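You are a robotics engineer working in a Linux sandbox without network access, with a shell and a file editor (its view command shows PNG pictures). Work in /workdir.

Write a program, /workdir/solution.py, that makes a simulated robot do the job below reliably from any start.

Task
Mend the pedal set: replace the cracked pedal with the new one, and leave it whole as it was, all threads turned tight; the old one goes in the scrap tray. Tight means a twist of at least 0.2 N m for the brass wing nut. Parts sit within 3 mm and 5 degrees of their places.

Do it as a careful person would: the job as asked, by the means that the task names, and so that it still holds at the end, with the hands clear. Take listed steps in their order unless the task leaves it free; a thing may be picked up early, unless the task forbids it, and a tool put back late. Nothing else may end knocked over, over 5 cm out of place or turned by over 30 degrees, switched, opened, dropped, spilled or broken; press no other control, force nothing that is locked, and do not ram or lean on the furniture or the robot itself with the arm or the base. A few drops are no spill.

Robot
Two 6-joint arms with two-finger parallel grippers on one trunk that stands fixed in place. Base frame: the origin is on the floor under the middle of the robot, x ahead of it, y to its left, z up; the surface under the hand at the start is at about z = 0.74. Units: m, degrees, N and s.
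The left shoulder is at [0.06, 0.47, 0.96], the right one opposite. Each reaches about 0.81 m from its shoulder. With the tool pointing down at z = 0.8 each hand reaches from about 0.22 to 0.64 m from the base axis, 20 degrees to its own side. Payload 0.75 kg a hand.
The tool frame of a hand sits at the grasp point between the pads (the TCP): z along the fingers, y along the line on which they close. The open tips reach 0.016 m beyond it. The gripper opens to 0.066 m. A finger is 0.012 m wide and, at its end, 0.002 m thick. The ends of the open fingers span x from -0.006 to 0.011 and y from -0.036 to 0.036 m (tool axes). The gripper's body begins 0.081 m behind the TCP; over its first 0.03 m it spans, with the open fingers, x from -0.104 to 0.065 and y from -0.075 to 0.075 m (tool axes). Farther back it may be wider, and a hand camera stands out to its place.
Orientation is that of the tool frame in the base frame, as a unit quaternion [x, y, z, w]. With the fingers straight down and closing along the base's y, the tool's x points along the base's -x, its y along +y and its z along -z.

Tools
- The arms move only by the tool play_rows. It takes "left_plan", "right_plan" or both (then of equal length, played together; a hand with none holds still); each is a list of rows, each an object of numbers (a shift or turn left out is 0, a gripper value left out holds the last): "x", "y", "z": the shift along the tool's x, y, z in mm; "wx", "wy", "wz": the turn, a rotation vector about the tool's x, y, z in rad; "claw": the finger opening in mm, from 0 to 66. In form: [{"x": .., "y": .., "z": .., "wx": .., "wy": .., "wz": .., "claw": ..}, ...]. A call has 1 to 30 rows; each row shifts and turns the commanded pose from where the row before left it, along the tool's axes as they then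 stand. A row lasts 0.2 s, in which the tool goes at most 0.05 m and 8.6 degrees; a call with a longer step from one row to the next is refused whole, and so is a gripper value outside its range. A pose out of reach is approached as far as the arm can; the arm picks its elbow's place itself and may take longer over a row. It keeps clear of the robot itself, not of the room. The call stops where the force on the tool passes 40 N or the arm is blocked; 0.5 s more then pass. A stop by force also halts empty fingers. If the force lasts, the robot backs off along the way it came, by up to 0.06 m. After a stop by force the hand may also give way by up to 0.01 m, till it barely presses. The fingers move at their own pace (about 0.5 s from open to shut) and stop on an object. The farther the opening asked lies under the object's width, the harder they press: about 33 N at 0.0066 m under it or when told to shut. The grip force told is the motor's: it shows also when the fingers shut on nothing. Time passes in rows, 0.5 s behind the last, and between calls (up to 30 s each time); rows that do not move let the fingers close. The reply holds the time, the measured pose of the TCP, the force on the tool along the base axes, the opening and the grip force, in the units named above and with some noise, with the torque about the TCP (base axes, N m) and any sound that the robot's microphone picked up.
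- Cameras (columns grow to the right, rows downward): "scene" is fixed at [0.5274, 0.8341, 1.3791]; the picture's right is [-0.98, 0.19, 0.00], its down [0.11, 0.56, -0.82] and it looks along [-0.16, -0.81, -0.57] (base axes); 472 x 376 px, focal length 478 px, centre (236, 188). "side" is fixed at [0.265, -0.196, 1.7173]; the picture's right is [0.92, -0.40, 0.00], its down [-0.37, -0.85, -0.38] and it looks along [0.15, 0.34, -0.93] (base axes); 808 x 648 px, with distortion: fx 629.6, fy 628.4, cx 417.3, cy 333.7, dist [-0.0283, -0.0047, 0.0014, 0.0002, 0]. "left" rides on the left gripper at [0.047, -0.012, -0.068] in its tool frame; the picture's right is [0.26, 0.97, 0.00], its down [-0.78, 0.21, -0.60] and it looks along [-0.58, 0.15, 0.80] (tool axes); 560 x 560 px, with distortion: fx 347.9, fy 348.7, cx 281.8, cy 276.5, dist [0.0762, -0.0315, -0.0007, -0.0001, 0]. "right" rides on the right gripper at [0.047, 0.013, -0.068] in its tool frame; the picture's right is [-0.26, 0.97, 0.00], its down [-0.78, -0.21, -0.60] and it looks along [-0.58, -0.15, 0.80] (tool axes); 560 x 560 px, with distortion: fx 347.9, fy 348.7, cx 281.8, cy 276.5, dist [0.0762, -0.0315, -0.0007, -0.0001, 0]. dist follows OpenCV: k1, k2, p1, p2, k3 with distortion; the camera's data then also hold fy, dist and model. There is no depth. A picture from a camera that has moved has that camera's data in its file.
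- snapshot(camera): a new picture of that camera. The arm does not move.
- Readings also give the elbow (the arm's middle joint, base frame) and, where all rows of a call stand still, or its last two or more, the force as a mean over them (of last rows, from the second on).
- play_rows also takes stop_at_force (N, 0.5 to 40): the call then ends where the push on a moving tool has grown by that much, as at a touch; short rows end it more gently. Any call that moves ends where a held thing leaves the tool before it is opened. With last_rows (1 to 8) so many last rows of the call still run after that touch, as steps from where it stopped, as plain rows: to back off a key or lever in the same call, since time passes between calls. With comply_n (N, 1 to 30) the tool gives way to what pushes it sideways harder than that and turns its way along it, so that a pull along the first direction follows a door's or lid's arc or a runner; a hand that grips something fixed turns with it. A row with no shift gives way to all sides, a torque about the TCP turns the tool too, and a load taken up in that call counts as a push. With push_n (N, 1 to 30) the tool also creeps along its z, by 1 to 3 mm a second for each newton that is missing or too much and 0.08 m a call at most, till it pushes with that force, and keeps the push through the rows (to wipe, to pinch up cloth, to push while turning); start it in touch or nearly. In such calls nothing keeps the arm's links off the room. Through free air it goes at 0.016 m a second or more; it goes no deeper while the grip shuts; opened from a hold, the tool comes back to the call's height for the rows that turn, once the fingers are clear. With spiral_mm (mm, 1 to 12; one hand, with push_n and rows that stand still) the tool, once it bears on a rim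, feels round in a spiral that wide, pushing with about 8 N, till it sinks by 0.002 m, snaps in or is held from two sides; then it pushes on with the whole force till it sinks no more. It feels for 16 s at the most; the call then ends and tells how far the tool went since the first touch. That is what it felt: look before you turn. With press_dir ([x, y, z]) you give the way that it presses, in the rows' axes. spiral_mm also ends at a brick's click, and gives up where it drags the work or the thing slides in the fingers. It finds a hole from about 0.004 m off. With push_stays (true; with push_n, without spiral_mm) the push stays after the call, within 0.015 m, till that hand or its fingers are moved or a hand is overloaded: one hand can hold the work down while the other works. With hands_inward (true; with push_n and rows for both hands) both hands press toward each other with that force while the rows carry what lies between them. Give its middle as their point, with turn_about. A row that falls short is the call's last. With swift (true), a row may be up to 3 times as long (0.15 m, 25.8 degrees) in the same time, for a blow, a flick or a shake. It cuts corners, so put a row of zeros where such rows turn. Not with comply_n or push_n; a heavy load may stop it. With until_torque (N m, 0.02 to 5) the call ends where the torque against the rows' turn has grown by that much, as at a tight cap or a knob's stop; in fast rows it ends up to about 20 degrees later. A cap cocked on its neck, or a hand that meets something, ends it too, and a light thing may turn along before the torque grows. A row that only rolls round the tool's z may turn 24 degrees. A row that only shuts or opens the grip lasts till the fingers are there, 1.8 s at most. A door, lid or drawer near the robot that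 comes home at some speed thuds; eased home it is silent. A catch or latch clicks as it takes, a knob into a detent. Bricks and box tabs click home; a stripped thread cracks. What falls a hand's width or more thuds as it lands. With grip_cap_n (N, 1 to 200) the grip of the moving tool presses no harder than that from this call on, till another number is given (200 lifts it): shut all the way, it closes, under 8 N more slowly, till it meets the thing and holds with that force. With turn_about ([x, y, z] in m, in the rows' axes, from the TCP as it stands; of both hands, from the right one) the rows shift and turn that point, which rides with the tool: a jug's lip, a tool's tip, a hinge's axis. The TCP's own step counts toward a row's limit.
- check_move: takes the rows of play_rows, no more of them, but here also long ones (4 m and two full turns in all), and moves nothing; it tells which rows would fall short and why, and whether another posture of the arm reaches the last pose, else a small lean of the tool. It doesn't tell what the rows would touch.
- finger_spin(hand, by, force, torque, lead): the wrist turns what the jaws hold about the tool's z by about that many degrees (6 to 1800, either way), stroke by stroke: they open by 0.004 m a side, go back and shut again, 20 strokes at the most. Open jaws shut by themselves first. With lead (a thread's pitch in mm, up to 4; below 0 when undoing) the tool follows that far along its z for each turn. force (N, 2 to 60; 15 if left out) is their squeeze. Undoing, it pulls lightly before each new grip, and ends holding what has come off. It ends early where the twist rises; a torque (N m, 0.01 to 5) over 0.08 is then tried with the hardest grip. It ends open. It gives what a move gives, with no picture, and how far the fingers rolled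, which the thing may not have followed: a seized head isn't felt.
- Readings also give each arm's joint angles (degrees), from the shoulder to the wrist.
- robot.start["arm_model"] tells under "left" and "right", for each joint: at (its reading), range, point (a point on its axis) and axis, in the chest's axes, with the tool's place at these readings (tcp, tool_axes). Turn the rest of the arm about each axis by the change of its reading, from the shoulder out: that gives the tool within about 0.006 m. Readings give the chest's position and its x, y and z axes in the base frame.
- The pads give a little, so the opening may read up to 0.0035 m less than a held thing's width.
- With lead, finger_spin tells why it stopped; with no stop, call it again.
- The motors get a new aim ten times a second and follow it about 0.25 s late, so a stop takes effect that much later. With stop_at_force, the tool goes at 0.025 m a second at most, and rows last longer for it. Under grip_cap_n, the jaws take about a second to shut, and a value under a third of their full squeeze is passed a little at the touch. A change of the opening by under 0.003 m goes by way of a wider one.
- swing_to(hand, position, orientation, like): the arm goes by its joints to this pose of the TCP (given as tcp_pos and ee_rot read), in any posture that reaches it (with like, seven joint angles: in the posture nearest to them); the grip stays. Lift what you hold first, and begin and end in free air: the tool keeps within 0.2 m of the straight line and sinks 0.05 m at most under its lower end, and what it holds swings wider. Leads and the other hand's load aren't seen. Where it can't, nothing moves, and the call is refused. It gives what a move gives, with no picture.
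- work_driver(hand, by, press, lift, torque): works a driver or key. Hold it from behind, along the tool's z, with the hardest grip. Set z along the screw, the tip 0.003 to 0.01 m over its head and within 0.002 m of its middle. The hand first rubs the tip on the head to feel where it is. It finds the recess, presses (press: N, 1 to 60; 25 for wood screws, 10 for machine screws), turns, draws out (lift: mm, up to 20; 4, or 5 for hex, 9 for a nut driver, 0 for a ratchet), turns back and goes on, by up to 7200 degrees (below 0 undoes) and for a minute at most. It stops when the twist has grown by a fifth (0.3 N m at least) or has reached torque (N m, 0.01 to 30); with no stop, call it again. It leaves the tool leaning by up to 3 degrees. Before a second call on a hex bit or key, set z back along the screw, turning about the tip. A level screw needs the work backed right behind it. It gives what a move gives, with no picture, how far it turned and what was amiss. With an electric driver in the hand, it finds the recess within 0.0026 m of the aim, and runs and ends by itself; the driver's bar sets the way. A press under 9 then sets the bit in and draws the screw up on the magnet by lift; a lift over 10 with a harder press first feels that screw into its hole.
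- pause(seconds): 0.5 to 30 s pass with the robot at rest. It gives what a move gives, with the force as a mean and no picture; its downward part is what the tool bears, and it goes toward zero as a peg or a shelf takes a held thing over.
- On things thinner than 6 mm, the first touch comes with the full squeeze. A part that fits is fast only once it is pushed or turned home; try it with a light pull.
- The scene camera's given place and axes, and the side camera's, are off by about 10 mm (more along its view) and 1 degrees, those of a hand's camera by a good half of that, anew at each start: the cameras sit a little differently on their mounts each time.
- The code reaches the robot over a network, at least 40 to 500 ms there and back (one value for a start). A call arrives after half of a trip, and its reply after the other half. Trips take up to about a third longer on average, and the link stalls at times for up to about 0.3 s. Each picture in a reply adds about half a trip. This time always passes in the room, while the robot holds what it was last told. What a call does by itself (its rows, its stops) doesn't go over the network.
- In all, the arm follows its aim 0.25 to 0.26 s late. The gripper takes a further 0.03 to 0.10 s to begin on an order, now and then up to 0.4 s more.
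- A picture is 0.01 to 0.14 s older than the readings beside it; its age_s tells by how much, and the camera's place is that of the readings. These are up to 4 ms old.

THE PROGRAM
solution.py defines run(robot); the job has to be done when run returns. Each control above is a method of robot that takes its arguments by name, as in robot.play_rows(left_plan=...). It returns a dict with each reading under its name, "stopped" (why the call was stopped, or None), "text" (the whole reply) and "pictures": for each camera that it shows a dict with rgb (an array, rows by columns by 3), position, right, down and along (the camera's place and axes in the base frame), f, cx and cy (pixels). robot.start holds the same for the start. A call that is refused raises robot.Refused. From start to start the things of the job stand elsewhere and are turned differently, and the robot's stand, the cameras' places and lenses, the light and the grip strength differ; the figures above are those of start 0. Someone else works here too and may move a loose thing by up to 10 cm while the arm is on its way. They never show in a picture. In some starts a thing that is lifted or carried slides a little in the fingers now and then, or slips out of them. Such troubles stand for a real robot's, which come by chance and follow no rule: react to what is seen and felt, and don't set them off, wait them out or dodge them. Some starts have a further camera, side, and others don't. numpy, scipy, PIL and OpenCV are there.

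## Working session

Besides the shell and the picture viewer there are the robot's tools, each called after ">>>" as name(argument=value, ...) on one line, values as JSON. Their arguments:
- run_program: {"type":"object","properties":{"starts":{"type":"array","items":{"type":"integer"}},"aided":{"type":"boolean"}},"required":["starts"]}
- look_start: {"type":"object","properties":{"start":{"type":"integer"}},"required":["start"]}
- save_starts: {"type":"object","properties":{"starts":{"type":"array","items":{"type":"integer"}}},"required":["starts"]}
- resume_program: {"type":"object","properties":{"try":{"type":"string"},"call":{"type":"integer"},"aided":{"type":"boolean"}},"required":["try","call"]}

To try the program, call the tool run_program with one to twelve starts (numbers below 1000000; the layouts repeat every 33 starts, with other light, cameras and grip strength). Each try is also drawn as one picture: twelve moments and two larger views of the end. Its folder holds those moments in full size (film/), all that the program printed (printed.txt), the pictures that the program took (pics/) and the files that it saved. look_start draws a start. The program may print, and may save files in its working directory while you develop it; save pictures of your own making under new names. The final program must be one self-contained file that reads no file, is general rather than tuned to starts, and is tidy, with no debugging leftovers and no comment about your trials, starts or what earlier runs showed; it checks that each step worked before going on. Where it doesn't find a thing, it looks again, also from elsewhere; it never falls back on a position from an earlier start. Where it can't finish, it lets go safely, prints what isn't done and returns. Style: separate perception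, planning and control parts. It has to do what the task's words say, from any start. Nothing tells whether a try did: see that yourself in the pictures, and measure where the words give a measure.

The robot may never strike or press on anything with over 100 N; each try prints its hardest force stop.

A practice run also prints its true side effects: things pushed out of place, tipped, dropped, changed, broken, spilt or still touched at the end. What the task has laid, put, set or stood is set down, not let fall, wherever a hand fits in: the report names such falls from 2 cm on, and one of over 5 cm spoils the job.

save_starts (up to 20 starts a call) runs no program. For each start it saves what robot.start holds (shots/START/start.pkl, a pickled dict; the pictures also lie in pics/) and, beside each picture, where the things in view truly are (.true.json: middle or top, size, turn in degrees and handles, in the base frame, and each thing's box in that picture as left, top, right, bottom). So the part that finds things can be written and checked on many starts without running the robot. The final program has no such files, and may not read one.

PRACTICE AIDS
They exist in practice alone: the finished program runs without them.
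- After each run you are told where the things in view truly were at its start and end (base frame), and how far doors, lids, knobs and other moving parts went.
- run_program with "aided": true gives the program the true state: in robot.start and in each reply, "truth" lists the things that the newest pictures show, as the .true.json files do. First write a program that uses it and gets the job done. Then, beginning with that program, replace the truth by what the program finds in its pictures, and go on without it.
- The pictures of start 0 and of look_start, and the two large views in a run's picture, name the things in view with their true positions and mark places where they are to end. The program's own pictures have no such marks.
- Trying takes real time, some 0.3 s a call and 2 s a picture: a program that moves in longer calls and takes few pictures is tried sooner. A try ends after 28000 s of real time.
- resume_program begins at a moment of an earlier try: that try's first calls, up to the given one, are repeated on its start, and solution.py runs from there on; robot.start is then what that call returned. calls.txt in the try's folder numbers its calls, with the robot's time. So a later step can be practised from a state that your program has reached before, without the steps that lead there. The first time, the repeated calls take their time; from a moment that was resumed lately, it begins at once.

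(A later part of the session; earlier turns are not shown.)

```bash
cd /workdir && cat src/a_geometry.py src/b_vision.py src/c_models.py
```

```text
# ======================================================================================
# Geometry
# ======================================================================================

UP = np.array([0.0, 0.0, 1.0])
DOWN_AXES = np.diag([-1.0, 1.0, -1.0])
rad = np.radians


def unit(v):
    v = np.asarray(v, float)
    return v / np.maximum(np.linalg.norm(v, axis=-1, keepdims=True), 1e-12)


def norm(v):
    return float(np.linalg.norm(v))


def wrap(angle, period=2 * np.pi):
    return (angle + period / 2) % period - period / 2


def rotation(vector):
    return cv2.Rodrigues(np.asarray(vector, float))[0]


def rotvec(R):
    return Rotation.from_matrix(R).as_rotvec()


def frame(R=None, p=(0, 0, 0)):
    T = np.eye(4)
    T[:3, 3] = p
    if R is not None:
        T[:3, :3] = R
    return T


def shift(x=0.0, y=0.0, z=0.0):
    return frame(None, (x, y, z))


def level(x, y, z, yaw):
    """The frame of a thing that stands upright."""
    return frame(rotation([0, 0, yaw]), (x, y, z))


def downward(p, yaw=0.0, pitch=0.0):
    """A tool pose with the fingers down; a positive pitch leans the wrist toward `yaw`."""
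    return frame(rotation([0, 0, yaw]) @ rotation([0, pitch, 0]) @ DOWN_AXES, p)


def raised(T, by):
    return shift(z=by) @ T


def twist(v):
    return frame(rotation(v[3:6]), v[:3])


def untwist(T):
    return np.r_[T[:3, 3], rotvec(T[:3, :3])]


def inv(T):
    return frame(T[:3, :3].T, -T[:3, :3].T @ T[:3, 3])


def apply(T, points):
    return np.asarray(points, float) @ T[:3, :3].T + T[:3, 3]


def yaw_of(T):
    return float(np.arctan2(T[1, 0], T[0, 0]))


def tilt_of(T):
    return float(np.arccos(np.clip(T[2, 2], -1, 1)))


def blend(A, B, t):
    """The pose a share `t` of the way from A to B."""
    turn = rotvec(A[:3, :3].T @ B[:3, :3])
    return frame(A[:3, :3] @ rotation(turn * t), A[:3, 3] + t * (B[:3, 3] - A[:3, 3]))


class Chain:
    """Kinematics of one arm, from the model in robot.start."""

    JOINTS = [0, 1, 3, 4, 5, 6]

    def __init__(self, model, chest):
        pick = self.JOINTS
        self.axes = unit(np.array(model["axis"])[pick]) @ chest[:3, :3].T
        self.points = apply(chest, np.array(model["point"])[pick])
        self.zero = rad(model["at"])[pick]
        self.limits = rad(model["range"])[pick]
        axes = Rotation.from_matrix(np.array(model["tool_axes"]).T).as_matrix()
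        self.tool = chest @ frame(axes, model["tcp"])
        self.shoulder = self.points[1]
        self.span = norm(self.points[2] - self.points[1]) + norm(self.points[4] - self.points[2])
        self.hand_length = norm(self.tool[:3, 3] - self.points[4])
        self.roll_sense = np.sign(self.axes[5] @ self.tool[:3, 2])

    def forward(self, q, jacobian=False):
        T, axes, points = np.eye(4), [], []
        for axis, point, angle in zip(self.axes, self.points, q - self.zero):
            axes.append(T[:3, :3] @ axis)
            points.append(T[:3, :3] @ point + T[:3, 3])
            R = rotation(axis * angle)
            T = T @ frame(R, point - R @ point)
        T = T @ self.tool
        if not jacobian:
            return T
        return T, np.vstack([np.cross(axes, T[:3, 3] - points).T, np.array(axes).T])

    def inverse(self, T, q):
        """The joint angles for T that are reached from `q`."""
        q = q.copy()
        for _ in range(40):
            F, J = self.forward(q, True)
            error = np.r_[T[:3, 3] - F[:3, 3], rotvec(T[:3, :3] @ F[:3, :3].T)]
            if abs(error).max() < 2e-6:
                break
            step = np.linalg.solve(J.T @ J + 1e-7 * np.eye(6), J.T @ error)
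            q += step / max(1.0, abs(step).max() / 0.5)
            q[2] = max(q[2], 0.02)
        return q

    def roll_to(self, q, T):
        """`q` with the last joint turned so that the tool's x is nearest to that of T."""
        return q + np.eye(6)[5] * self.roll_sense * yaw_of(inv(self.forward(q)) @ T)

    def stretch(self, T):
        """The distance from the shoulder to the wrist, less the most it can be."""
        return norm(apply(T, [0, 0, -self.hand_length]) - self.shoulder) - self.span

    def within_reach(self, T):
        """The pose, drawn toward the shoulder as far as need be."""
        way = unit(apply(T, [0, 0, -self.hand_length]) - self.shoulder)
        return shift(*(-way * max(0.0, self.stretch(T) + 0.002))) @ T


# ======================================================================================
# Perception: pictures, outline models and fitting one to the other
# ======================================================================================

BRIGHTER = unit([1, 1, 1])
BLUER = unit([-1, 0, 1])
LESS_GOLDEN = unit([-1, -0.2, 0.55])
REDDER = unit([2, -1, -1])
ANY = np.zeros(3)


def sample(image, uv):
    """The image at real-valued pixel places of any array shape."""
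    uv = np.asarray(uv, np.float32)
    flat = uv.reshape(-1, 2)
    count = len(flat)
    grid = np.concatenate([flat, np.zeros((1024 - count % 1024, 2), np.float32)])
    values = cv2.remap(image, grid.reshape(-1, 1024, 2), None, cv2.INTER_LINEAR,
                       borderMode=cv2.BORDER_REPLICATE)
    return values.reshape((-1,) + image.shape[2:])[:count].reshape(uv.shape[:-1] + image.shape[2:])


class View:
    """One picture with its lens and its camera's pose (camera to base)."""

    def __init__(self, picture):
        self.rgb = picture["rgb"]
        self.focal = np.array([picture["f"], picture.get("fy", picture["f"])])
        self.centre = np.array([picture["cx"], picture["cy"]])
        self.dist = np.array(picture.get("dist", np.zeros(5)), float)
        axes = np.stack([picture["right"], picture["down"], picture["along"]], 1)
        self.pose = frame(Rotation.from_matrix(axes).as_matrix(), picture["position"])
        self.image = cv2.GaussianBlur(self.rgb.astype(np.float32), (0, 0), 0.7)
        self.front = 0.0                # the x of the bench's front edge, once that is known
        self.clear()

    def clear(self):
        self.free = np.zeros(self.rgb.shape[:2], np.float32)
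        self.free[3:-3, 3:-3] = 1

    def pixels(self, points):
        """Pixel places of points in camera axes."""
        z = np.maximum(points[..., 2], 1e-3)
        x, y = points[..., 0] / z, points[..., 1] / z
        k1, k2, p1, p2, k3 = self.dist
        r2 = np.minimum(x * x + y * y, 2.0)
        gain = 1 + r2 * (k1 + r2 * (k2 + r2 * k3))
        bent = np.stack([x * gain + 2 * p1 * x * y + p2 * (r2 + 2 * x * x),
                         y * gain + p1 * (r2 + 2 * y * y) + 2 * p2 * x * y], -1)
        return bent * self.focal + self.centre

    def project(self, points):
        return self.pixels(apply(inv(self.pose), points))

    def rays(self):
        """For each pixel the way in which it looks, in base axes."""
        flat = (np.moveaxis(np.indices(self.free.shape)[::-1], 0, -1) - self.centre) / self.focal
        r2 = (flat ** 2).sum(2, keepdims=True)
        flat /= 1 + r2 * (self.dist[0] + r2 * self.dist[1])
        return np.dstack([flat, np.ones(self.free.shape)]) @ self.pose[:3, :3].T

    def hide(self, outline, margin=4):
        """Leave the inside of a pixel polygon out of all further measuring."""
        mask = np.zeros(self.free.shape, np.uint8)
        cv2.fillPoly(mask, [np.clip(outline, -5000, 5000).astype(np.int32)], 1)
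        self.free *= 1 - cv2.dilate(mask, np.ones((2 * margin + 1,) * 2, np.uint8))

    def edges(self, uv, normal, reach, contrast, count=3):
        """The strongest edges along each normal: their offsets in pixels, and the trust in them."""
        steps = np.arange(-reach - 2.5, reach + 2.51, 0.5)
        line = uv[:, None] + steps[None, :, None] * normal[:, None]
        side = np.c_[-normal[:, 1], normal[:, 0]][:, None]
        profile = sum(sample(self.image, line + k * side) for k in (-1.2, 0, 1.2)) / 3
        slope = np.linalg.norm(profile[:, 2:] - profile[:, :-2], axis=2)
        before, at, after = slope[:, 1:-3], slope[:, 2:-2], slope[:, 3:-1]
        change = np.log((profile[:, 6:] + 10) / (profile[:, :-6] + 10))
        strength = np.where(contrast.any(1)[:, None], (change * contrast[:, None]).sum(2),
                            np.linalg.norm(change, axis=2) * 0.6)
        strength = strength * ((at > before) & (at >= after))
        offset = steps[3:-3] + 0.25 * (before - after) / np.minimum(before - 2 * at + after, -1e-6)
        best = np.argsort(-strength, 1)[:, :count]
        strength = np.take_along_axis(strength, best, 1)
        rank = np.where(contrast.any(1)[:, None], strength / np.maximum(strength[:, :1], 0.01), 1)
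        trust = np.clip(strength / 0.25, 0, 1) * (strength > 0.045) * rank
        return np.take_along_axis(offset, best, 1), trust


class Shape:
    """Points on the edges of a thing, with the two faces that meet at each, and its solids.

    An edge is used where it is an outline (one face seen), a `crease` also where both are
    seen. `contrast` tells how the colour changes from the inside out, if that is known.
    """

    def __init__(self):
        self.table = np.zeros((0, 18))
        self.solids = []

    @property
    def points(self):
        return self.table[:, :3]

    @property
    def corners(self):
        """The eight corners of each solid."""
        picks = np.array(list(np.ndindex(2, 2, 2)))
        return np.array([solid[picks, [0, 1, 2]] for solid in self.solids])

    def keep(self, which):
        self.table = self.table[which]

    def add(self, points, tangent, face_a, face_b, bevel=0.0, crease=False, contrast=ANY,
            weight=1.0):
        count = len(points)
        columns = [np.broadcast_to(v, (count, 3))
                   for v in (points, unit(tangent), unit(face_a), unit(face_b), contrast)]
        extra = np.broadcast_to([bevel, crease, weight], (count, 3))
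        self.table = np.vstack([self.table, np.hstack(columns + [extra])])

    def line(self, start, end, face_a, face_b, step=0.005, **kind):
        start, end = np.array(start, float), np.array(end, float)
        count = max(1, int(round(norm(end - start) / step)))
        points = start + ((np.arange(count) + 0.5) / count)[:, None] * (end - start)
        self.add(points, end - start, face_a, face_b, **kind)

    def prism(self, outline, low, high, parts="tb", **kind):
        """Top (t), upright (s) and bottom (b) edges over an anticlockwise outline."""
        outline = np.array(outline, float)
        along = unit(np.roll(outline, -1, 0) - outline)
        faces = np.c_[along[:, 1], -along[:, 0], np.zeros(len(outline))]
        for i, (a, b) in enumerate(zip(outline, np.roll(outline, -1, 0))):
            if "t" in parts:
                self.line([*a, high], [*b, high], faces[i], UP, **kind)
            if "b" in parts:
                self.line([*a, low], [*b, low], faces[i], -UP, **kind)
            if "s" in parts:
                self.line([*a, low], [*a, high], faces[i - 1], faces[i], **kind)

    def box(self, low, high, parts="tsb", **kind):
        (x0, y0, z0), (x1, y1, z1) = low, high
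        self.prism([(x0, y0), (x1, y0), (x1, y1), (x0, y1)], z0, z1, parts, **kind)
        self.solids.append(np.array([low, high], float))

    def ring(self, centre, radius, count, hole=False, face=UP, **kind):
        angle = np.arange(count) * 2 * np.pi / count
        out = np.c_[np.cos(angle), np.sin(angle), np.zeros(count)]
        self.add(np.array(centre) + radius * out, np.cross(UP, out), face, -out if hole else out,
                 **kind)

    def include(self, other, T=np.eye(4)):
        """Take in another shape, shifted or turned by right angles."""
        table = other.table.copy()
        table[:, :12] = (table[:, :12].reshape(-1, 4, 3) @ T[:3, :3].T).reshape(-1, 12)
        table[:, :3] += T[:3, 3]
        self.table = np.vstack([self.table, table])
        self.solids += [np.sort(apply(T, solid), 0) for solid in other.solids]
        return self

    def hidden(self, points, eye):
        """Which of the points lie behind one of the solids."""
        if not self.solids or not len(points):
            return np.zeros(len(points), bool)
        low, high = np.array(self.solids).transpose(1, 0, 2)[:, :, None]
        ray = unit(eye - points)
        ray = np.where(abs(ray) < 1e-9, 1e-9, ray)
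        a, b = (low + 0.0006 - points) / ray, (high - 0.0006 - points) / ray
        near, far = np.minimum(a, b).max(2), np.maximum(a, b).min(2)
        return ((near < far) & (far > 0.002) & (near < norm(eye - points[0]))).any(0)

    def outline(self, view, to_camera):
        """The edge points that the view shows: points, pixels, outward normals, table rows."""
        eye = inv(to_camera)[:3, 3]
        t = self.table
        ray = unit(eye - t[:, :3])
        a, b = (ray * t[:, 6:9]).sum(1), (ray * t[:, 9:12]).sum(1)
        rim = a * b < 0
        keep = rim | ((t[:, 16] > 0) & (a > 0))
        t, ray, rim = t[keep], ray[keep], rim[keep]
        corner = t[:, 6:9] + t[:, 9:12]
        out = unit(np.cross(t[:, 3:6], ray))
        lean = np.where(rim, (out * corner).sum(1), (out * t[:, 9:12]).sum(1))
        out *= np.where(lean < 0, -1, 1)[:, None]
        points = t[:, :3] + t[:, 15:16] * (np.where(rim[:, None], out, unit(corner)) - corner)
        in_camera = apply(to_camera, points)
        uv = view.pixels(in_camera)
        along = unit(view.pixels(apply(to_camera, points + 1e-4 * t[:, 3:6])) - uv)
        normal = np.c_[along[:, 1], -along[:, 0]]
        outward = view.pixels(apply(to_camera, points + 1e-4 * out)) - uv
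        normal *= np.where((outward * normal).sum(1) < 0, -1, 1)[:, None]
        seen = (sample(view.free, uv) > 0.9) & (in_camera[:, 2] > 0.02)
        seen[seen] = ~self.hidden(t[seen, :3], eye)
        return points[seen], uv[seen], normal[seen], t[seen]


class Fit(NamedTuple):
    x: np.ndarray         # the fitted numbers
    share: float          # how much of the outline in sight lies on an edge
    count: int            # how many points do
    spread: np.ndarray    # standard deviation of each number
    shares: list          # the share in each view
    placings: list        # the shape's frame in each view's camera axes


def refine(views, shape, place, start, prior, reaches=(10, 6, 4, 2.5, 2), mean=None,
           jitter=(0.0003, 0.0012)):
    """Fit numbers x so that the shape, placed by place(x, view) in camera axes, lies on edges.

    `prior` is the standard deviation of x about `mean`; each view may also be off by `jitter`.
    """
    size = len(start)
    x = np.r_[start, np.zeros(6 * len(views))]
    centre = np.r_[start if mean is None else mean, np.zeros(6 * len(views))]
    stiffness = 1 / np.r_[prior, np.tile(np.repeat(jitter, 3), len(views))] ** 2

    def placed(values, k):
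        return twist(values[size + 6 * k:size + 6 * k + 6]) @ place(values[:size], views[k])

    for reach in reaches:
        found = []
        for k, view in enumerate(views):
            points, uv, normal, rows = shape.outline(view, placed(x, k))
            offset, strength = view.edges(uv, normal, reach, rows[:, 12:15])
            T = place(x[:size], view)
            chain = np.stack([untwist(place(x[:size] + 1e-6 * e, view) @ inv(T)) / 1e-6
                              for e in np.eye(size)], 1)
            found.append((points, uv, normal, offset, strength, rows[:, 17], chain))
        for scale in (reach / 2, reach / 3, reach / 4, reach / 5):
            H, g, hits = np.diag(stiffness), stiffness * (centre - x), []
            for k, (points, uv, normal, offset, strength, weight, chain) in enumerate(found):
                P = apply(placed(x, k), points)
                gap = offset - ((views[k].pixels(P) - uv) * normal).sum(1)[:, None]
                score = strength / (1 + (gap / scale) ** 2)
                pick = np.arange(len(P)), score.argmax(1)
                gap, w = gap[pick], score[pick] * weight / max(scale, 0.6) ** 2
                hits.append((abs(gap) < 1.2) & (strength[pick] > 0))
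                slope = normal * views[k].focal / P[:, 2:]
                slope = np.c_[slope, -(slope * P[:, :2]).sum(1) / P[:, 2]]
                J6 = np.c_[slope, np.cross(P, slope)]
                J = np.c_[J6 @ chain, J6]
                columns = np.r_[np.arange(size), size + 6 * k + np.arange(6)]
                H[np.ix_(columns, columns)] += J.T @ (J * w[:, None])
                g[columns] += J.T @ (w * gap)
            x = x + np.linalg.solve(H, g)
    every = np.concatenate(hits)
    return Fit(x[:size], float(every.sum() / max(len(every), 1)), int(every.sum()),
               np.sqrt(np.diag(np.linalg.inv(H)))[:size],
               [float(h.sum() / max(len(h), 1)) for h in hits],
               [placed(x, k) for k in range(len(views))])


# ======================================================================================
# Perception: what the things look like
# ======================================================================================

# A finger's outline against the picture, as (x, distance out from the pad, z) in tool axes:
# across the tip, back along the pad's far side, and back along the near outer side.
FINGER_EDGES = np.array([[[0.0069, 0.0001, 0.0166], [-0.0041, 0.0001, 0.0163]],
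                         [[-0.0022, 0.0001, 0.0158], [-0.0254, 0.0065, -0.0482]],
                         [[0.0080, 0.0025, 0.0158], [0.0175, 0.0225, -0.0312]]])
FINGER_TIP, OPEN = 0.016, 0.066
BENCH = 0.74

# The pedal set in its own frame: x to the player's right, y to the back, z up from the bench.
HALF_LENGTH, HALF_WIDTH = 0.125, 0.0675
PEDAL_SEAT, BAR_SEAT, RIM_TOP, COVER_TOP = 0.029, 0.044, 0.056, 0.072
STUD_TOP, HANDLE_TOP = 0.086, 0.0944
STUD_X, PIVOT_Y = 0.092, 0.018
SLOTS = (-0.06, 0.0, 0.06)
SLOT = SLOTS[-1]                    # the new pedal bends to the right, so this is its slot
TRAY_FLOOR = 0.004


def camera_mount(hand):
    """Where a hand's camera is meant to sit (camera to tool)."""
    side = 1 if hand == "right" else -1
    along = unit([-0.5770, -0.1526 * side, 0.8023])
    right = unit([-0.1526 * side, 0.5770, 0])
    return frame(np.stack([right, np.cross(along, right), along], 1),
                 [0.0474, 0.0125 * side, -0.0675])


def finger_edges(width, side):
    edges = FINGER_EDGES.copy()
    edges[..., 1] = side * (edges[..., 1] + width / 2)
    return edges


def finger_shape(width):
    shape = Shape()
    for side in (-1, 1):
        tip, far, near = finger_edges(width, side)
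        inward = np.array([0, -side, 0])
        for edge, out, first, last, count in ((tip, inward, 0.15, 0.85, 6),
                                              (far, inward, 0.04, 1.0, 24),
                                              (near, np.array([1, 0, 0]), 0.04, 1.0, 20)):
            points = edge[0] + np.linspace(first, last, count)[:, None] * (edge[1] - edge[0])
            facing = unit([0.047, 0, -0.068] - points)
            shape.add(points, edge[1] - edge[0], facing, out, crease=True,
                      contrast=BRIGHTER)
    return shape


def circle(radius, count):
    angle = np.arange(count) * 2 * np.pi / count
    return radius * np.c_[np.cos(angle), np.sin(angle)]


def nut_shape():
    radius, height, thickness = 0.0065, 0.0098, 0.0014
    shape = Shape()
    shape.ring([0, 0, height], radius, 20, bevel=0.0005, crease=True)
    shape.ring([0, 0, 0], radius, 20, face=-UP, bevel=0.0005)
    shape.ring([0, 0, height], 0.0034, 12, hole=True, crease=True, contrast=-BRIGHTER)
    shape.prism(circle(radius, 20), 0, height, "s", step=0.002)
    shape.box([-0.0055, -0.0055, 0], [0.0055, 0.0055, height], "")
    wing = Shape()
    wing.prism([(0.006, 0.003), (0.0118, 0.005), (0.0183, 0.0126), (0.0187, 0.017),
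                (0.015, 0.0193), (0.010, 0.018), (0.0055, height)], -thickness, thickness,
               "tsb", step=0.002)
    wing.keep(wing.points[:, 0] > 0.0072)
    wing.box([0.006, 0.007, -thickness], [0.0175, 0.0175, thickness], "")
    for yaw in (0, np.pi):
        shape.include(wing, level(0, 0, 0, yaw) @ frame(rotation([np.pi / 2, 0, 0])))
    return shape


def pad_solids(bend):
    """A pedal's foot pad, bent to the right (1), to the left (-1) or straight (0)."""
    shape = Shape()
    for middle, half, front, back in ((0.003, 0.0095, -0.102, -0.082), (0.008, 0.014, -0.122, -0.102),
                                      (0.0135, 0.0165, -0.14, -0.122), (0.016, 0.013, -0.152, -0.14)):
        shape.box([bend * middle - half, front, 0], [bend * middle + half, back, 0.0064], "")
    return shape


def pedal_shape():
    """The right-hand pedal; x = 0 runs along its shank, y is that of the housing."""
    shape = Shape()
    shape.box([-0.008, -0.082, 0], [0.008, 0.0933, 0.0125], "tb", bevel=0.0005,
              contrast=LESS_GOLDEN)
    shape.keep(shape.points[:, 1] > -0.081)
    shape.ring([0, 0.0822, 0.0205], 0.0067, 16, bevel=0.0005)
    shape.box([-0.005, 0.077, 0.0125], [0.005, 0.087, 0.0205], "")
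    pad = Shape()
    pad.prism([(-0.0073, -0.0823), (-0.0061, -0.121), (-0.0021, -0.1373), (0.0033, -0.1485),
               (0.0097, -0.1532), (0.0215, -0.1532), (0.030, -0.147), (0.0317, -0.1387),
               (0.0275, -0.1222), (0.0074, -0.0823)], 0, 0.0064, bevel=0.001, step=0.004,
              contrast=LESS_GOLDEN)
    pad.keep(pad.points[:, 1] < -0.1)
    pad.include(pad_solids(1))
    pin = Shape()
    pin.prism(circle(0.0025, 12), 0.009, 0.019, "ts", step=0.002)
    pin.box([-0.002, -0.002, 0.008], [0.002, 0.002, 0.0185], "")
    for side in (-1, 1):
        shape.include(pin, frame(rotation([0, side * np.pi / 2, 0]), [0, PIVOT_Y, 0.006]))
    return shape.include(pad)


def bar_shape():
    shape = Shape()
    shape.box([-0.106, -0.012, 0], [0.106, 0.012, 0.012], bevel=0.0003, contrast=-BRIGHTER,
              step=0.004)
    for x in (-STUD_X, STUD_X):
        shape.ring([x, 0, 0.012], 0.0033, 12, hole=True, crease=True, contrast=-BRIGHTER)
    return shape


def cover_shape(contrast=ANY):
    top, handle = COVER_TOP - RIM_TOP, HANDLE_TOP - RIM_TOP
    shape = Shape()
    shape.box([-HALF_LENGTH, -HALF_WIDTH, 0], [HALF_LENGTH, HALF_WIDTH, top], "tb",
              bevel=0.0025, contrast=contrast, step=0.006)
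    shape.box([-0.0462, -0.021, top], [0.0462, 0.021, handle], "")
    for side in (-1, 1):
        shape.ring([side * 0.026, 0, handle], 0.0109, 24, hole=True, crease=True,
                   contrast=-BRIGHTER)
        shape.ring([side * STUD_X, PIVOT_Y, top], 0.0035, 12, hole=True, crease=True,
                   contrast=-BRIGHTER)
    return shape


def tray_shape():
    shape = Shape()
    for z, length, width, face in ((0.0254, 0.1507, 0.0478, UP), (0.004, 0.15, 0.0476, -UP)):
        for side in (-1, 1):
            shape.line([-0.138, side * width, z], [0.138, side * width, z], [0, side, 0], face,
                       step=0.008, contrast=-REDDER, bevel=0.001)
            shape.line([side * length, -0.035, z], [side * length, 0.035, z], [side, 0, 0], face,
                       contrast=-REDDER, bevel=0.001)
    shape.box([-0.15, -0.0475, 0.004], [0.15, 0.0475, 0.0254], "")
    return shape


def housing_shape(cover=True, bar=True, empty_slot=None):
    """The housing with the parts that are in it."""
    shape = Shape()
    shape.prism([(-HALF_LENGTH, -HALF_WIDTH), (HALF_LENGTH, -HALF_WIDTH),
                 (HALF_LENGTH, HALF_WIDTH), (-HALF_LENGTH, HALF_WIDTH)], 0.0003, RIM_TOP, "sb",
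                bevel=0.001, contrast=BLUER, step=0.006)
    for x in set(SLOTS) - {empty_slot}:
        shape.box([x - 0.008, -0.082, PEDAL_SEAT], [x + 0.008, 0.0933, 0.0425], "")
        shape.include(pad_solids(np.sign(x)), shift(x, 0, PEDAL_SEAT))
    for x in (-STUD_X, STUD_X):
        shape.box([x - 0.0025, PIVOT_Y - 0.0025, BAR_SEAT], [x + 0.0025, PIVOT_Y + 0.0025, STUD_TOP],
                  "")
    if cover:
        shape.box([-HALF_LENGTH, -HALF_WIDTH, 0], [HALF_LENGTH, HALF_WIDTH, RIM_TOP], "")
        lid = cover_shape(BLUER)
        lid.keep((lid.points[:, 2] > 0.001) & (abs(abs(lid.points[:, 0]) - STUD_X)
                                               + abs(lid.points[:, 1] - PIVOT_Y) > 0.008))
        return shape.include(lid, shift(z=RIM_TOP))
    return shape.include(open_top_shape()).include(bar_shape() if bar else Shape(),
                                                   shift(0, PIVOT_Y, BAR_SEAT))


def open_top_shape():
    """The slotted walls and the bearing blocks, as they show with the cover off."""
    def between_slots(end, gap):
        cuts = [-end] + [x + side * gap for x in SLOTS for side in (-1, 1)] + [end]
        return zip(cuts[::2], cuts[1::2])

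    shape = Shape()
    for left, right in between_slots(HALF_LENGTH, 0.0097):
        for front, back in ((-HALF_WIDTH, -0.05), (0.0525, HALF_WIDTH)):
            shape.box([left, front, 0], [right, back, RIM_TOP], "t", crease=True, bevel=0.0005)
    for left, right in ((-HALF_LENGTH, -0.11), (0.11, HALF_LENGTH)):
        shape.box([left, -0.05, 0], [right, 0.0525, RIM_TOP], "t", crease=True, bevel=0.0005)
    x, y = abs(shape.points[:, :2]).T
    shape.keep((x < 0.111) | (x > HALF_LENGTH - 0.001) | (y > HALF_WIDTH - 0.001))
    for left, right in between_slots(0.1066, 0.0087):
        shape.box([left, 0.006, 0], [right, 0.03, 0.0435], "t", crease=True, contrast=-BRIGHTER,
                  step=0.004)
    shape.box([-HALF_LENGTH, -HALF_WIDTH, 0], [HALF_LENGTH, HALF_WIDTH, 0.012], "")
    return shape


@dataclass(eq=False)
class Kind:
    """A kind of loose thing, and how the fingers hold it."""
    shape: Shape
    period: float                   # the turn after which it is the same
    grip: np.ndarray = None         # the tool's pose in its frame
    width: float = 0.0              # the opening while it is held
    opening: float = 0.0            # the opening to come at it with


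NUT = Kind(nut_shape(), np.pi, downward([0, 0, 0.0205]), 0.0122, 0.03)
PEDAL = Kind(pedal_shape(), 2 * np.pi, downward([0, -0.02, 0.018], -np.pi / 2), 0.0156, 0.036)
BAR = Kind(bar_shape(), np.pi, downward([0, 0, 0.0185]), 0.0232, 0.044)
COVER = Kind(cover_shape(), 2 * np.pi, downward([0, 0, 0.036]), 0.0418, OPEN)
HOUSING = Kind(housing_shape(), 2 * np.pi, shift(z=RIM_TOP) @ COVER.grip, 0.0418, OPEN)
TRAY = Kind(tray_shape(), np.pi)

# The nut's hub is an octagon, whose flats lie this far from the plane of the wings.
FLATS = rad(22.5)
```

```bash
cd /workdir && cat src/d_finding.py src/e_hand_eye.py src/g_scene.py
```

```text
# ======================================================================================
# Perception: finding things on the bench and in the hand
# ======================================================================================

# The stretch of bench in front of the robot: least and greatest x and y.
ZONE = np.array([[0.255, -0.46], [0.66, 0.50]])
# How far a view's pose may be off (m, rad) with the joints' offsets known, and without.
STEADY, SHAKY = (0.0003, 0.0012), (0.006, 0.03)
HALF_TURN = level(0, 0, 0, np.pi)


def upright(pose):
    return level(*pose[:2, 3], BENCH, yaw_of(pose))


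def apart(A, B):
    """How far two poses of a thing differ over the bench, a hand's width from its middle."""
    ends = [[-0.09, 0, 0], [0.09, 0, 0]]
    return float(np.linalg.norm((apply(A, ends) - apply(B, ends))[:, :2], axis=1).max())


def plane_grid(low, high, cell, z):
    xs, ys = (np.arange(a, b, cell) for a, b in zip(low, high))
    return np.stack(np.meshgrid(xs, ys, [z], indexing="ij"), -1)[:, :, 0]


def bench_likeness(view):
    """For each pixel: 1 where the grey-blue bench shows, -1 where a thing does, else 0."""
    eye = view.pose[:3, 3]
    known = view.free * (view.rays() @ [eye[2] - BENCH, 0, view.front + 0.003 - eye[0]] > 0)
    log = np.log(view.image + 10)
    warmth, light = log[..., 0] - log[..., 2], log.mean(2)
    uv = view.project(plane_grid(*ZONE, 0.006, BENCH).reshape(-1, 3))
    uv = uv[(sample(known, uv) > 0.9) & (abs(sample(light, uv) - 4.75) < 0.8)]
    if len(uv) < 20:
        return np.zeros_like(view.free)
    warmths, lights = sample(warmth, uv), sample(light, uv)
    bench = warmths < np.percentile(warmths, 12) + 0.06
    warmth, light = warmth - np.median(warmths[bench]), light - np.median(lights[bench])
    likeness = np.minimum.reduce([(0.15 - warmth) / 0.05, (0.42 - light) / 0.08,
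                                  (light + 1.0) / 0.15])
    return (np.clip(likeness, -1, 1) * known).astype(np.float32)


def seen_from_above(view, image, grid):
    ahead = apply(inv(view.pose), grid)[..., 2] > 0.03
    return sample(image, view.project(grid)) * ahead


def front_edge(views):
    """The x of the bench's front edge: the farthest step in colour that runs all along it."""
    grid, steps = plane_grid((0.15, -0.4), (0.4, 0.4), 0.004, BENCH), []
    for view in views:
        colour = sample(np.log(view.image + 10), view.project(grid))
        usable = ((seen_from_above(view, view.free, grid)[:-4] > 0.9)
                  & (seen_from_above(view, bench_likeness(view), grid)[4:] > 0.9))
        steps.append(np.where(usable, np.linalg.norm(colour[4:] - colour[:-4], axis=2), -1))
    steps = np.hstack(steps)
    seen, sharp = (steps >= 0).sum(1), (steps > 0.15).sum(1)
    rows = np.flatnonzero((sharp > 0.6 * seen) & (sharp > 60))
    return float(grid[rows[-1] + 1, 0, 0]) if len(rows) else None


def fill_hulls(mask, hulls, value=1):
    """Fill the convex hull of each set of (row, column) places."""
    for points in hulls:
        hull = cv2.convexHull(np.round(points[:, ::-1] * 16).astype(np.int32))
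        cv2.fillConvexPoly(mask, hull, value, cv2.LINE_8, 4)
    return mask


def silhouette_matches(view, likeness, shape, guess, radius, yaws, count):
    """Poses near the guess in which the shape covers things and has bench all round it."""
    corners = shape.corners
    extent = np.linalg.norm(corners[..., :2], axis=2).max()
    cell = float(np.clip(extent / 50, 0.001, 0.003))
    height = guess[2, 3] + corners[..., 2].max() * 0.45
    half = int((extent + corners[..., 2].max()) / cell) + 6
    steps = np.ceil(np.broadcast_to(radius, 2) / cell).astype(int)
    low = guess[:2, 3] - (steps + half) * cell
    grid = plane_grid(low, guess[:2, 3] + (steps + half + 0.5) * cell, cell, height)
    picture, eye = seen_from_above(view, likeness, grid).astype(np.float32), view.pose[:3, 3]
    scores = []
    for yaw in yaws:
        points = apply(level(*guess[:3, 3], yaw), corners) - eye
        points = eye[:2] + points[..., :2] * (height - eye[2]) / np.minimum(points[..., 2:], -0.01)
        inside = fill_hulls(np.zeros((2 * half + 1,) * 2, np.uint8),
                            (points - guess[:2, 3]) / cell + half)
        ring = cv2.dilate(inside, np.ones((9, 9), np.uint8)) - inside
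        kernel = (ring / max(ring.sum(), 1) - inside / max(inside.sum(), 1)) / 2
        scores.append(cv2.matchTemplate(picture, kernel.astype(np.float32), cv2.TM_CCORR))
    scores = np.array(scores)
    offsets = (np.moveaxis(np.indices(scores.shape[1:]), 0, -1) - steps) * cell
    scores -= 0.03 * np.linalg.norm(offsets / radius, axis=2)
    matches = []
    for _ in range(count):
        k, i, j = np.unravel_index(scores.argmax(), scores.shape)
        if scores[k, i, j] < 0.15:
            break
        matches.append(level(*(guess[:2, 3] + offsets[i, j]), guess[2, 3], yaws[k]))
        near = np.linalg.norm(offsets - offsets[i, j], axis=2) < extent / 2
        scores[(abs(wrap(yaws - yaws[k])) < rad(35))[:, None, None] & near] = -1
    return matches


def track(views, shape, guess, reaches=(12, 8, 5, 3, 2), jitter=STEADY, leeway=0.01):
    """The pose of an upright thing that is within a few millimetres of the guess."""
    def standing(x):
        return guess @ level(x[0], x[1], 0, x[2])

    fit = refine(views, shape, lambda x, view: inv(view.pose) @ standing(x), np.zeros(3),
                 [leeway, leeway, leeway * 20], reaches, jitter=jitter)
    return standing(fit.x), fit


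def agreement(view, likeness, shape, placing):
    """How well the shape covers things and has bench round it, and how much of it is in sight."""
    corners = apply(placing, shape.corners)
    corners = corners[corners[..., 2].min(1) > 0.02]
    border = 140
    hulls = np.clip(view.pixels(corners)[..., ::-1], -2000, 2000) + border
    likeness = np.pad(likeness, border)
    inside = fill_hulls(np.zeros(likeness.shape, np.uint8), hulls)
    width = int(np.clip(0.008 * view.focal[0] / norm(placing[:3, 3]), 4, 20))
    ring = cv2.dilate(inside, np.ones((2 * width + 1,) * 2, np.uint8)) - inside
    inside, ring = likeness[inside > 0], likeness[ring > 0]
    known = np.count_nonzero(inside)
    score = ring.sum() / max(np.count_nonzero(ring), 1) - inside.sum() / max(known, 1)
    return score / 2, known / max(len(inside), 1)


class Sighting(NamedTuple):
    pose: np.ndarray      # the thing's frame in the base frame
    placing: np.ndarray   # the same in camera axes
    whole: float          # how much of it is in sight


def find(view, kind, guess=None, radius=0.13, turn=np.pi, jitter=STEADY, twins=()):
    """Where a thing stands on the bench, near the guess and not where a twin does, or None."""
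    if guess is None:
        guess, radius = level(*ZONE.mean(0), BENCH, 0), (ZONE[1] - ZONE[0]) / 2
    likeness = bench_likeness(view)
    turn = min(turn, kind.period / 2)
    yaws = yaw_of(guess) + np.arange(-turn, turn, rad(4))
    poses = silhouette_matches(view, likeness, kind.shape, guess, radius, yaws, 4)
    best, found = 0.0, None
    for pose in poses:
        yaws = yaw_of(pose) + rad(np.arange(-6, 6.1, 1.5))
        for pose in silhouette_matches(view, likeness, kind.shape, pose, 0.025, yaws, 1):
            pose, fit = track([view], kind.shape, pose, jitter=jitter)
            score, whole = agreement(view, likeness, kind.shape, fit.placings[0])
            merit = score + 0.5 * fit.share + 0.2 * whole
            if DEBUG > 2: print('   cand %.2f whole %.2f share %.2f n %d' % (score, whole, fit.share, fit.count), pose[:2, 3] * 1e3, '%.0f' % np.degrees(yaw_of(pose)))
            sure = score > 0.55 and fit.share > max(0.4, 1.2 - score) and fit.count >= 35
            if sure and merit > best and all(norm((pose - T)[:2, 3]) > 0.015 for T in twins):
                best, found = merit, Sighting(pose, fit.placings[0], whole)
    return found


def right_way_round(views, housing):
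    """The housing's pose, or that turned by half, whichever has the pedals where they show."""
    maps = [bench_likeness(view) for view in views]
    return max((housing, housing @ HALF_TURN), key=lambda pose: sum(
        agreement(view, likeness, HOUSING.shape, inv(view.pose) @ pose)[0]
        for view, likeness in zip(views, maps)))


def dull_slots(view, housing):
    """The slots whose pedals show in the view and have lost their shine, as a cracked one has."""
    eye, shine = apply(inv(housing), view.pose[:3, 3]), {}
    for slot in SLOTS:
        pad = np.array([[1.2 * slot, y, PEDAL_SEAT + 0.0064] for y in (-0.12, -0.135)])
        uv = view.project(apply(housing, pad))
        if sample(view.free, uv).min() > 0.9 and not HOUSING.shape.hidden(pad, eye).any():
            shine[slot] = sample(view.image[..., 0], uv).mean()
    return [slot for slot, value in shine.items() if value < 0.5 * max(shine.values())]


def find_held(view, kind, expected):
    """The frame of a held thing in tool axes: much as expected, unless it has clearly slid."""
    def fit_from(x, z, pitch, spin, leeway):
        start = twist(np.array([x, 0, z, 0, rad(pitch), 0])) @ expected @ level(0, 0, 0, rad(spin))

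        def held(v):
            return twist(np.r_[v[:5], 0]) @ start @ level(0, 0, 0, v[5])

        prior = [leeway, 0.0002, 0.003, 0.004, 15 * leeway, 0.2 if kind is NUT else 0.005]
        fit = refine([view], kind.shape, lambda v, view: inv(view.mount) @ held(v), np.zeros(6),
                     prior, (10, 6, 4, 2.5, 2), jitter=(0.0002, 0.003))
        return held(fit.x), fit

    def best(starts, leeway):
        spins = (0, -22, 22) if kind is NUT else (0,)
        return max((fit_from(*start, spin, leeway) for start in starts for spin in spins),
                   key=lambda found: found[1].share * min(found[1].count, 40))

    firm, fit = best([(0, 0, 0)], 0.001 if kind is NUT else 0.0003)
    slid, other = best([(0, 0, 0), *product((-0.006, 0.006), (0, 0.005), (-6, 0, 6))], 0.003)
    if DEBUG: print('  held firm %.2f %d' % (fit.share, fit.count), untwist(firm @ inv(expected)) * 1e3, 'slid %.2f %d' % (other.share, other.count), untwist(slid @ inv(expected)) * 1e3, 'SLID' * (other.share > fit.share + 0.15))
    return slid if other.share > max(fit.share + 0.15, 0.6) else firm


def find_dragged(view, kind, expected):
    """The pose of a thing that stands on the bench and may have twisted in the fingers."""
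    pose, fit = max((track([view], kind.shape, upright(expected) @ level(0, 0, 0, rad(turn)))
                     for turn in range(-24, 25, 4)), key=lambda found: found[1].count)
    if DEBUG: print('  dragged %.2f %d' % (fit.share, fit.count), untwist(inv(expected) @ pose) * 1e3)
    return raised(pose, expected[2, 3] - BENCH) if fit.share > 0.6 and fit.count > 25 else expected


def is_below(view, kind, pose):
    """Whether the little that shows past a held thing agrees with a red thing at that pose."""
    log = np.log(view.image + 10)
    red = (log[..., 0] - log[..., 1:].max(2) > 0.4) & (view.free > 0)
    corners = apply(inv(view.pose) @ pose, kind.shape.corners)
    corners[..., 2] = np.maximum(corners[..., 2], 0.02)
    inside = fill_hulls(np.zeros(red.shape, np.uint8), view.pixels(corners)[..., ::-1]) * view.free > 0
    if DEBUG: print('  below', (red & inside).sum() / max((red | inside).sum(), 1), inside.sum())
    return (red & inside).sum() >= 0.6 * (red | inside).sum()


def hide_held(view, kind, held):
    for corners in apply(inv(view.mount) @ held, kind.shape.corners):
        view.hide(cv2.convexHull(view.pixels(corners).astype(np.float32))[:, 0], 6)


class BenchMap:
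    """Which cells of the zone are known to hold nothing but the things of the job."""

    CELL = 0.004

    def __init__(self, front=0.0):
        self.front = front
        self.corner = np.maximum(ZONE[0], [front + 0.005, -np.inf])
        self.grid = plane_grid(self.corner, ZONE[1], self.CELL, BENCH)
        self.bare = np.zeros(self.grid.shape[:2], bool)

    def footprint(self, things):
        mask = np.zeros(self.bare.shape, np.uint8)
        for shape, pose in things:
            fill_hulls(mask, (apply(pose, shape.corners)[..., :2] - self.corner) / self.CELL)
        return mask

    def note(self, view):
        self.bare |= seen_from_above(view, bench_likeness(view), self.grid) > 0.5

    def claim(self, shape, pose):
        """Take it that there is bench under a thing and closely round it."""
        self.bare |= cv2.dilate(self.footprint([(shape, pose)]), np.ones((11, 11), np.uint8)) > 0

    def distance_from(self, things):
        return cv2.distanceTransform(1 - self.footprint(things), cv2.DIST_L2, 5) * self.CELL

    def room(self, things, edge=True):
        """How far each cell is from the things, from all else, and from the zone's edge."""
        _, labels, stats, _ = cv2.connectedComponentsWithStats((~self.bare).astype(np.uint8))
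        stain = stats[:, cv2.CC_STAT_AREA] * self.CELL ** 2 < 0.0005
        free = (self.bare | stain[labels]) & (self.footprint(things) == 0)
        free = np.pad(free, 1, constant_values=not edge).astype(np.uint8)
        return cv2.distanceTransform(free, cv2.DIST_L2, 5)[1:-1, 1:-1] * self.CELL


# ======================================================================================
# Perception: finding the cameras on the hands, and the joints' true zero
# ======================================================================================


def find_mount(hand, views, width):
    """Where the hand's camera truly sits (camera to tool), from the open fingers' outline."""
    meant, shape = camera_mount(hand), finger_shape(width)
    for view in views:
        view.clear()
    points, _, normal, _ = shape.outline(views[0], inv(meant))
    steps = np.arange(-0.02, 0.0201, 0.001)
    moves = np.stack(np.meshgrid(steps, steps, steps[::2]), -1).reshape(-1, 3)
    uv = views[0].pixels(apply(inv(meant), points)[None] - moves[:, None])
    bright = np.mean([np.log(view.image.max(2) + 8) for view in views], 0)
    bright = cv2.GaussianBlur(bright, (0, 0), 2.5)
    inside = sample(views[0].free, uv)
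    step = np.clip(sample(bright, uv + 5 * normal) - sample(bright, uv - 5 * normal), -0.3, 0.6)
    score = (step * inside).sum(1) / np.maximum(inside.sum(1), 60)

    def mount(x):
        return meant @ twist(x)

    fit = refine(views, shape, lambda x, view: inv(mount(x)),
                 np.r_[moves[score.argmax()], 0, 0, 0], [0.007] * 3 + [0.007] * 3,
                 mean=np.zeros(6), jitter=(1e-6, 1e-6))
    return mount(fit.x), fit


def hide_fingers(view, mount, width):
    for side in (-1, 1):
        _, far, near = finger_edges(width, side)
        t = np.linspace(0, 1, 12)[:, None]
        far = view.pixels(apply(inv(mount), far[0] + 1.1 * t * (far[1] - far[0])))
        near = view.pixels(apply(inv(mount), near[0] + 1.5 * t * (near[1] - near[0])))
        border = [[2500 * side, near[-1, 1]], [2500 * side, 3000], [far[-1, 0], 3000]]
        view.hide(np.vstack([far[::-1], near, border]))


# How far each joint may be from its reading; the first one only turns the arm's whole world.
OFFSET_SPREAD = rad([0.01, 0.4, 0.5, 1.5, 1.5, 2.5])


def find_offsets(chain, mount, known, views, kind, guess):
    """The joints' offsets from their readings, from views of one thing on the bench, or None."""
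    def standing(x):
        return level(x[6], x[7], BENCH, x[8])

    def place(x, view):
        return inv(chain.forward(view.joints + x[:6]) @ mount) @ standing(x)

    def misfit(x):
        return np.concatenate([(x[:6] - known) / OFFSET_SPREAD]
                              + [untwist(inv(seen.placing) @ place(x, view))
                                 / np.repeat([0.002, 0.012], 3) for view, seen in sightings])

    sightings = [(view, find(view, kind, guess, 0.06, rad(16), SHAKY)) for view in views]
    sightings = [(view, seen) for view, seen in sightings if seen]
    if len(sightings) < 4:
        return None
    mean = np.r_[known, guess[:2, 3], yaw_of(guess)]
    start = least_squares(misfit, mean, loss="soft_l1", x_scale=0.01).x
    fit = refine(views, kind.shape, place, start, np.r_[OFFSET_SPREAD, 1, 1, 1],
                 (10, 7, 5, 3, 2), mean=mean)
    if DEBUG: print('  offsets', len(sightings), np.degrees(start[:6]), np.degrees(fit.x[:6]), np.degrees(fit.spread[:6]), np.array(fit.shares))
    return (fit.x[:6], standing(fit.x)) if min(fit.shares) > 0.6 else None


def first_joint_offsets(chains, poses):
    """The turns of the two arms' first joints that make them agree on a thing's pose, or None."""
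    point, spread = poses[0][:3, 3], np.array([0.0015, 0.0015, 0.012])
    effects = [np.r_[np.cross(chain.axes[0], point - chain.points[0])[:2], chain.axes[0][2]]
               for chain in chains]
    A = np.c_[effects[0], -effects[1]] / spread[:, None]
    b = np.r_[(poses[1] - poses[0])[:2, 3], yaw_of(inv(poses[0]) @ poses[1])] / spread
    turns = np.linalg.solve(A.T @ A + np.eye(2) / rad(0.8) ** 2, A.T @ b)
    if DEBUG: print('  first joints', np.degrees(turns), b, A @ turns - b)
    return turns if norm(A @ turns - b) < 3 and abs(turns).max() < rad(3) else None


# ======================================================================================
# Perception: what is known of the scene
# ======================================================================================

KINDS = {"housing": HOUSING, "tray": TRAY, "cover": COVER, "bar": BAR, "left nut": NUT,
         "right nut": NUT, "old pedal": PEDAL, "new pedal": PEDAL}


class Scene:
    """Where the things lie, and which parts are in the housing."""

    def __init__(self):
        self.bench = BenchMap()
        self.poses = {}
        self.seated = {"left nut", "right nut", "cover", "bar", "old pedal"}
        self.askew = {}                 # a seated part's frame in that of its place

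    def seat(self, name):
        """The place of a part in the housing's frame."""
        if KINDS[name] is PEDAL:
            return shift(SLOT, 0, PEDAL_SEAT)
        return {"left nut": shift(-STUD_X, PIVOT_Y, COVER_TOP),
                "right nut": shift(STUD_X, PIVOT_Y, COVER_TOP),
                "cover": shift(0, 0, RIM_TOP), "bar": shift(0, PIVOT_Y, BAR_SEAT)}[name]

    def place(self, name):
        return self.poses["housing"] @ self.seat(name)

    def pose(self, name):
        if name in self.seated:
            return self.place(name) @ self.askew.get(name, np.eye(4))
        return self.poses[name]

    def twins(self, name):
        return [pose for other, pose in self.poses.items()
                if other != name and KINDS[other] is KINDS[name]]

    def forget(self, name):
        self.poses.pop(name, None)
        self.askew.pop(name, None)
        self.seated.discard(name)

    def kind(self, name):
        if name != "housing":
            return KINDS[name]
        empty = None if self.seated & {"old pedal", "new pedal"} else SLOT
        return replace(HOUSING, shape=housing_shape("cover" in self.seated, "bar" in self.seated,
                                                    empty))

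    def things(self, *but):
        return [(self.kind(name).shape, pose) for name, pose in self.poses.items()
                if name not in but]
```

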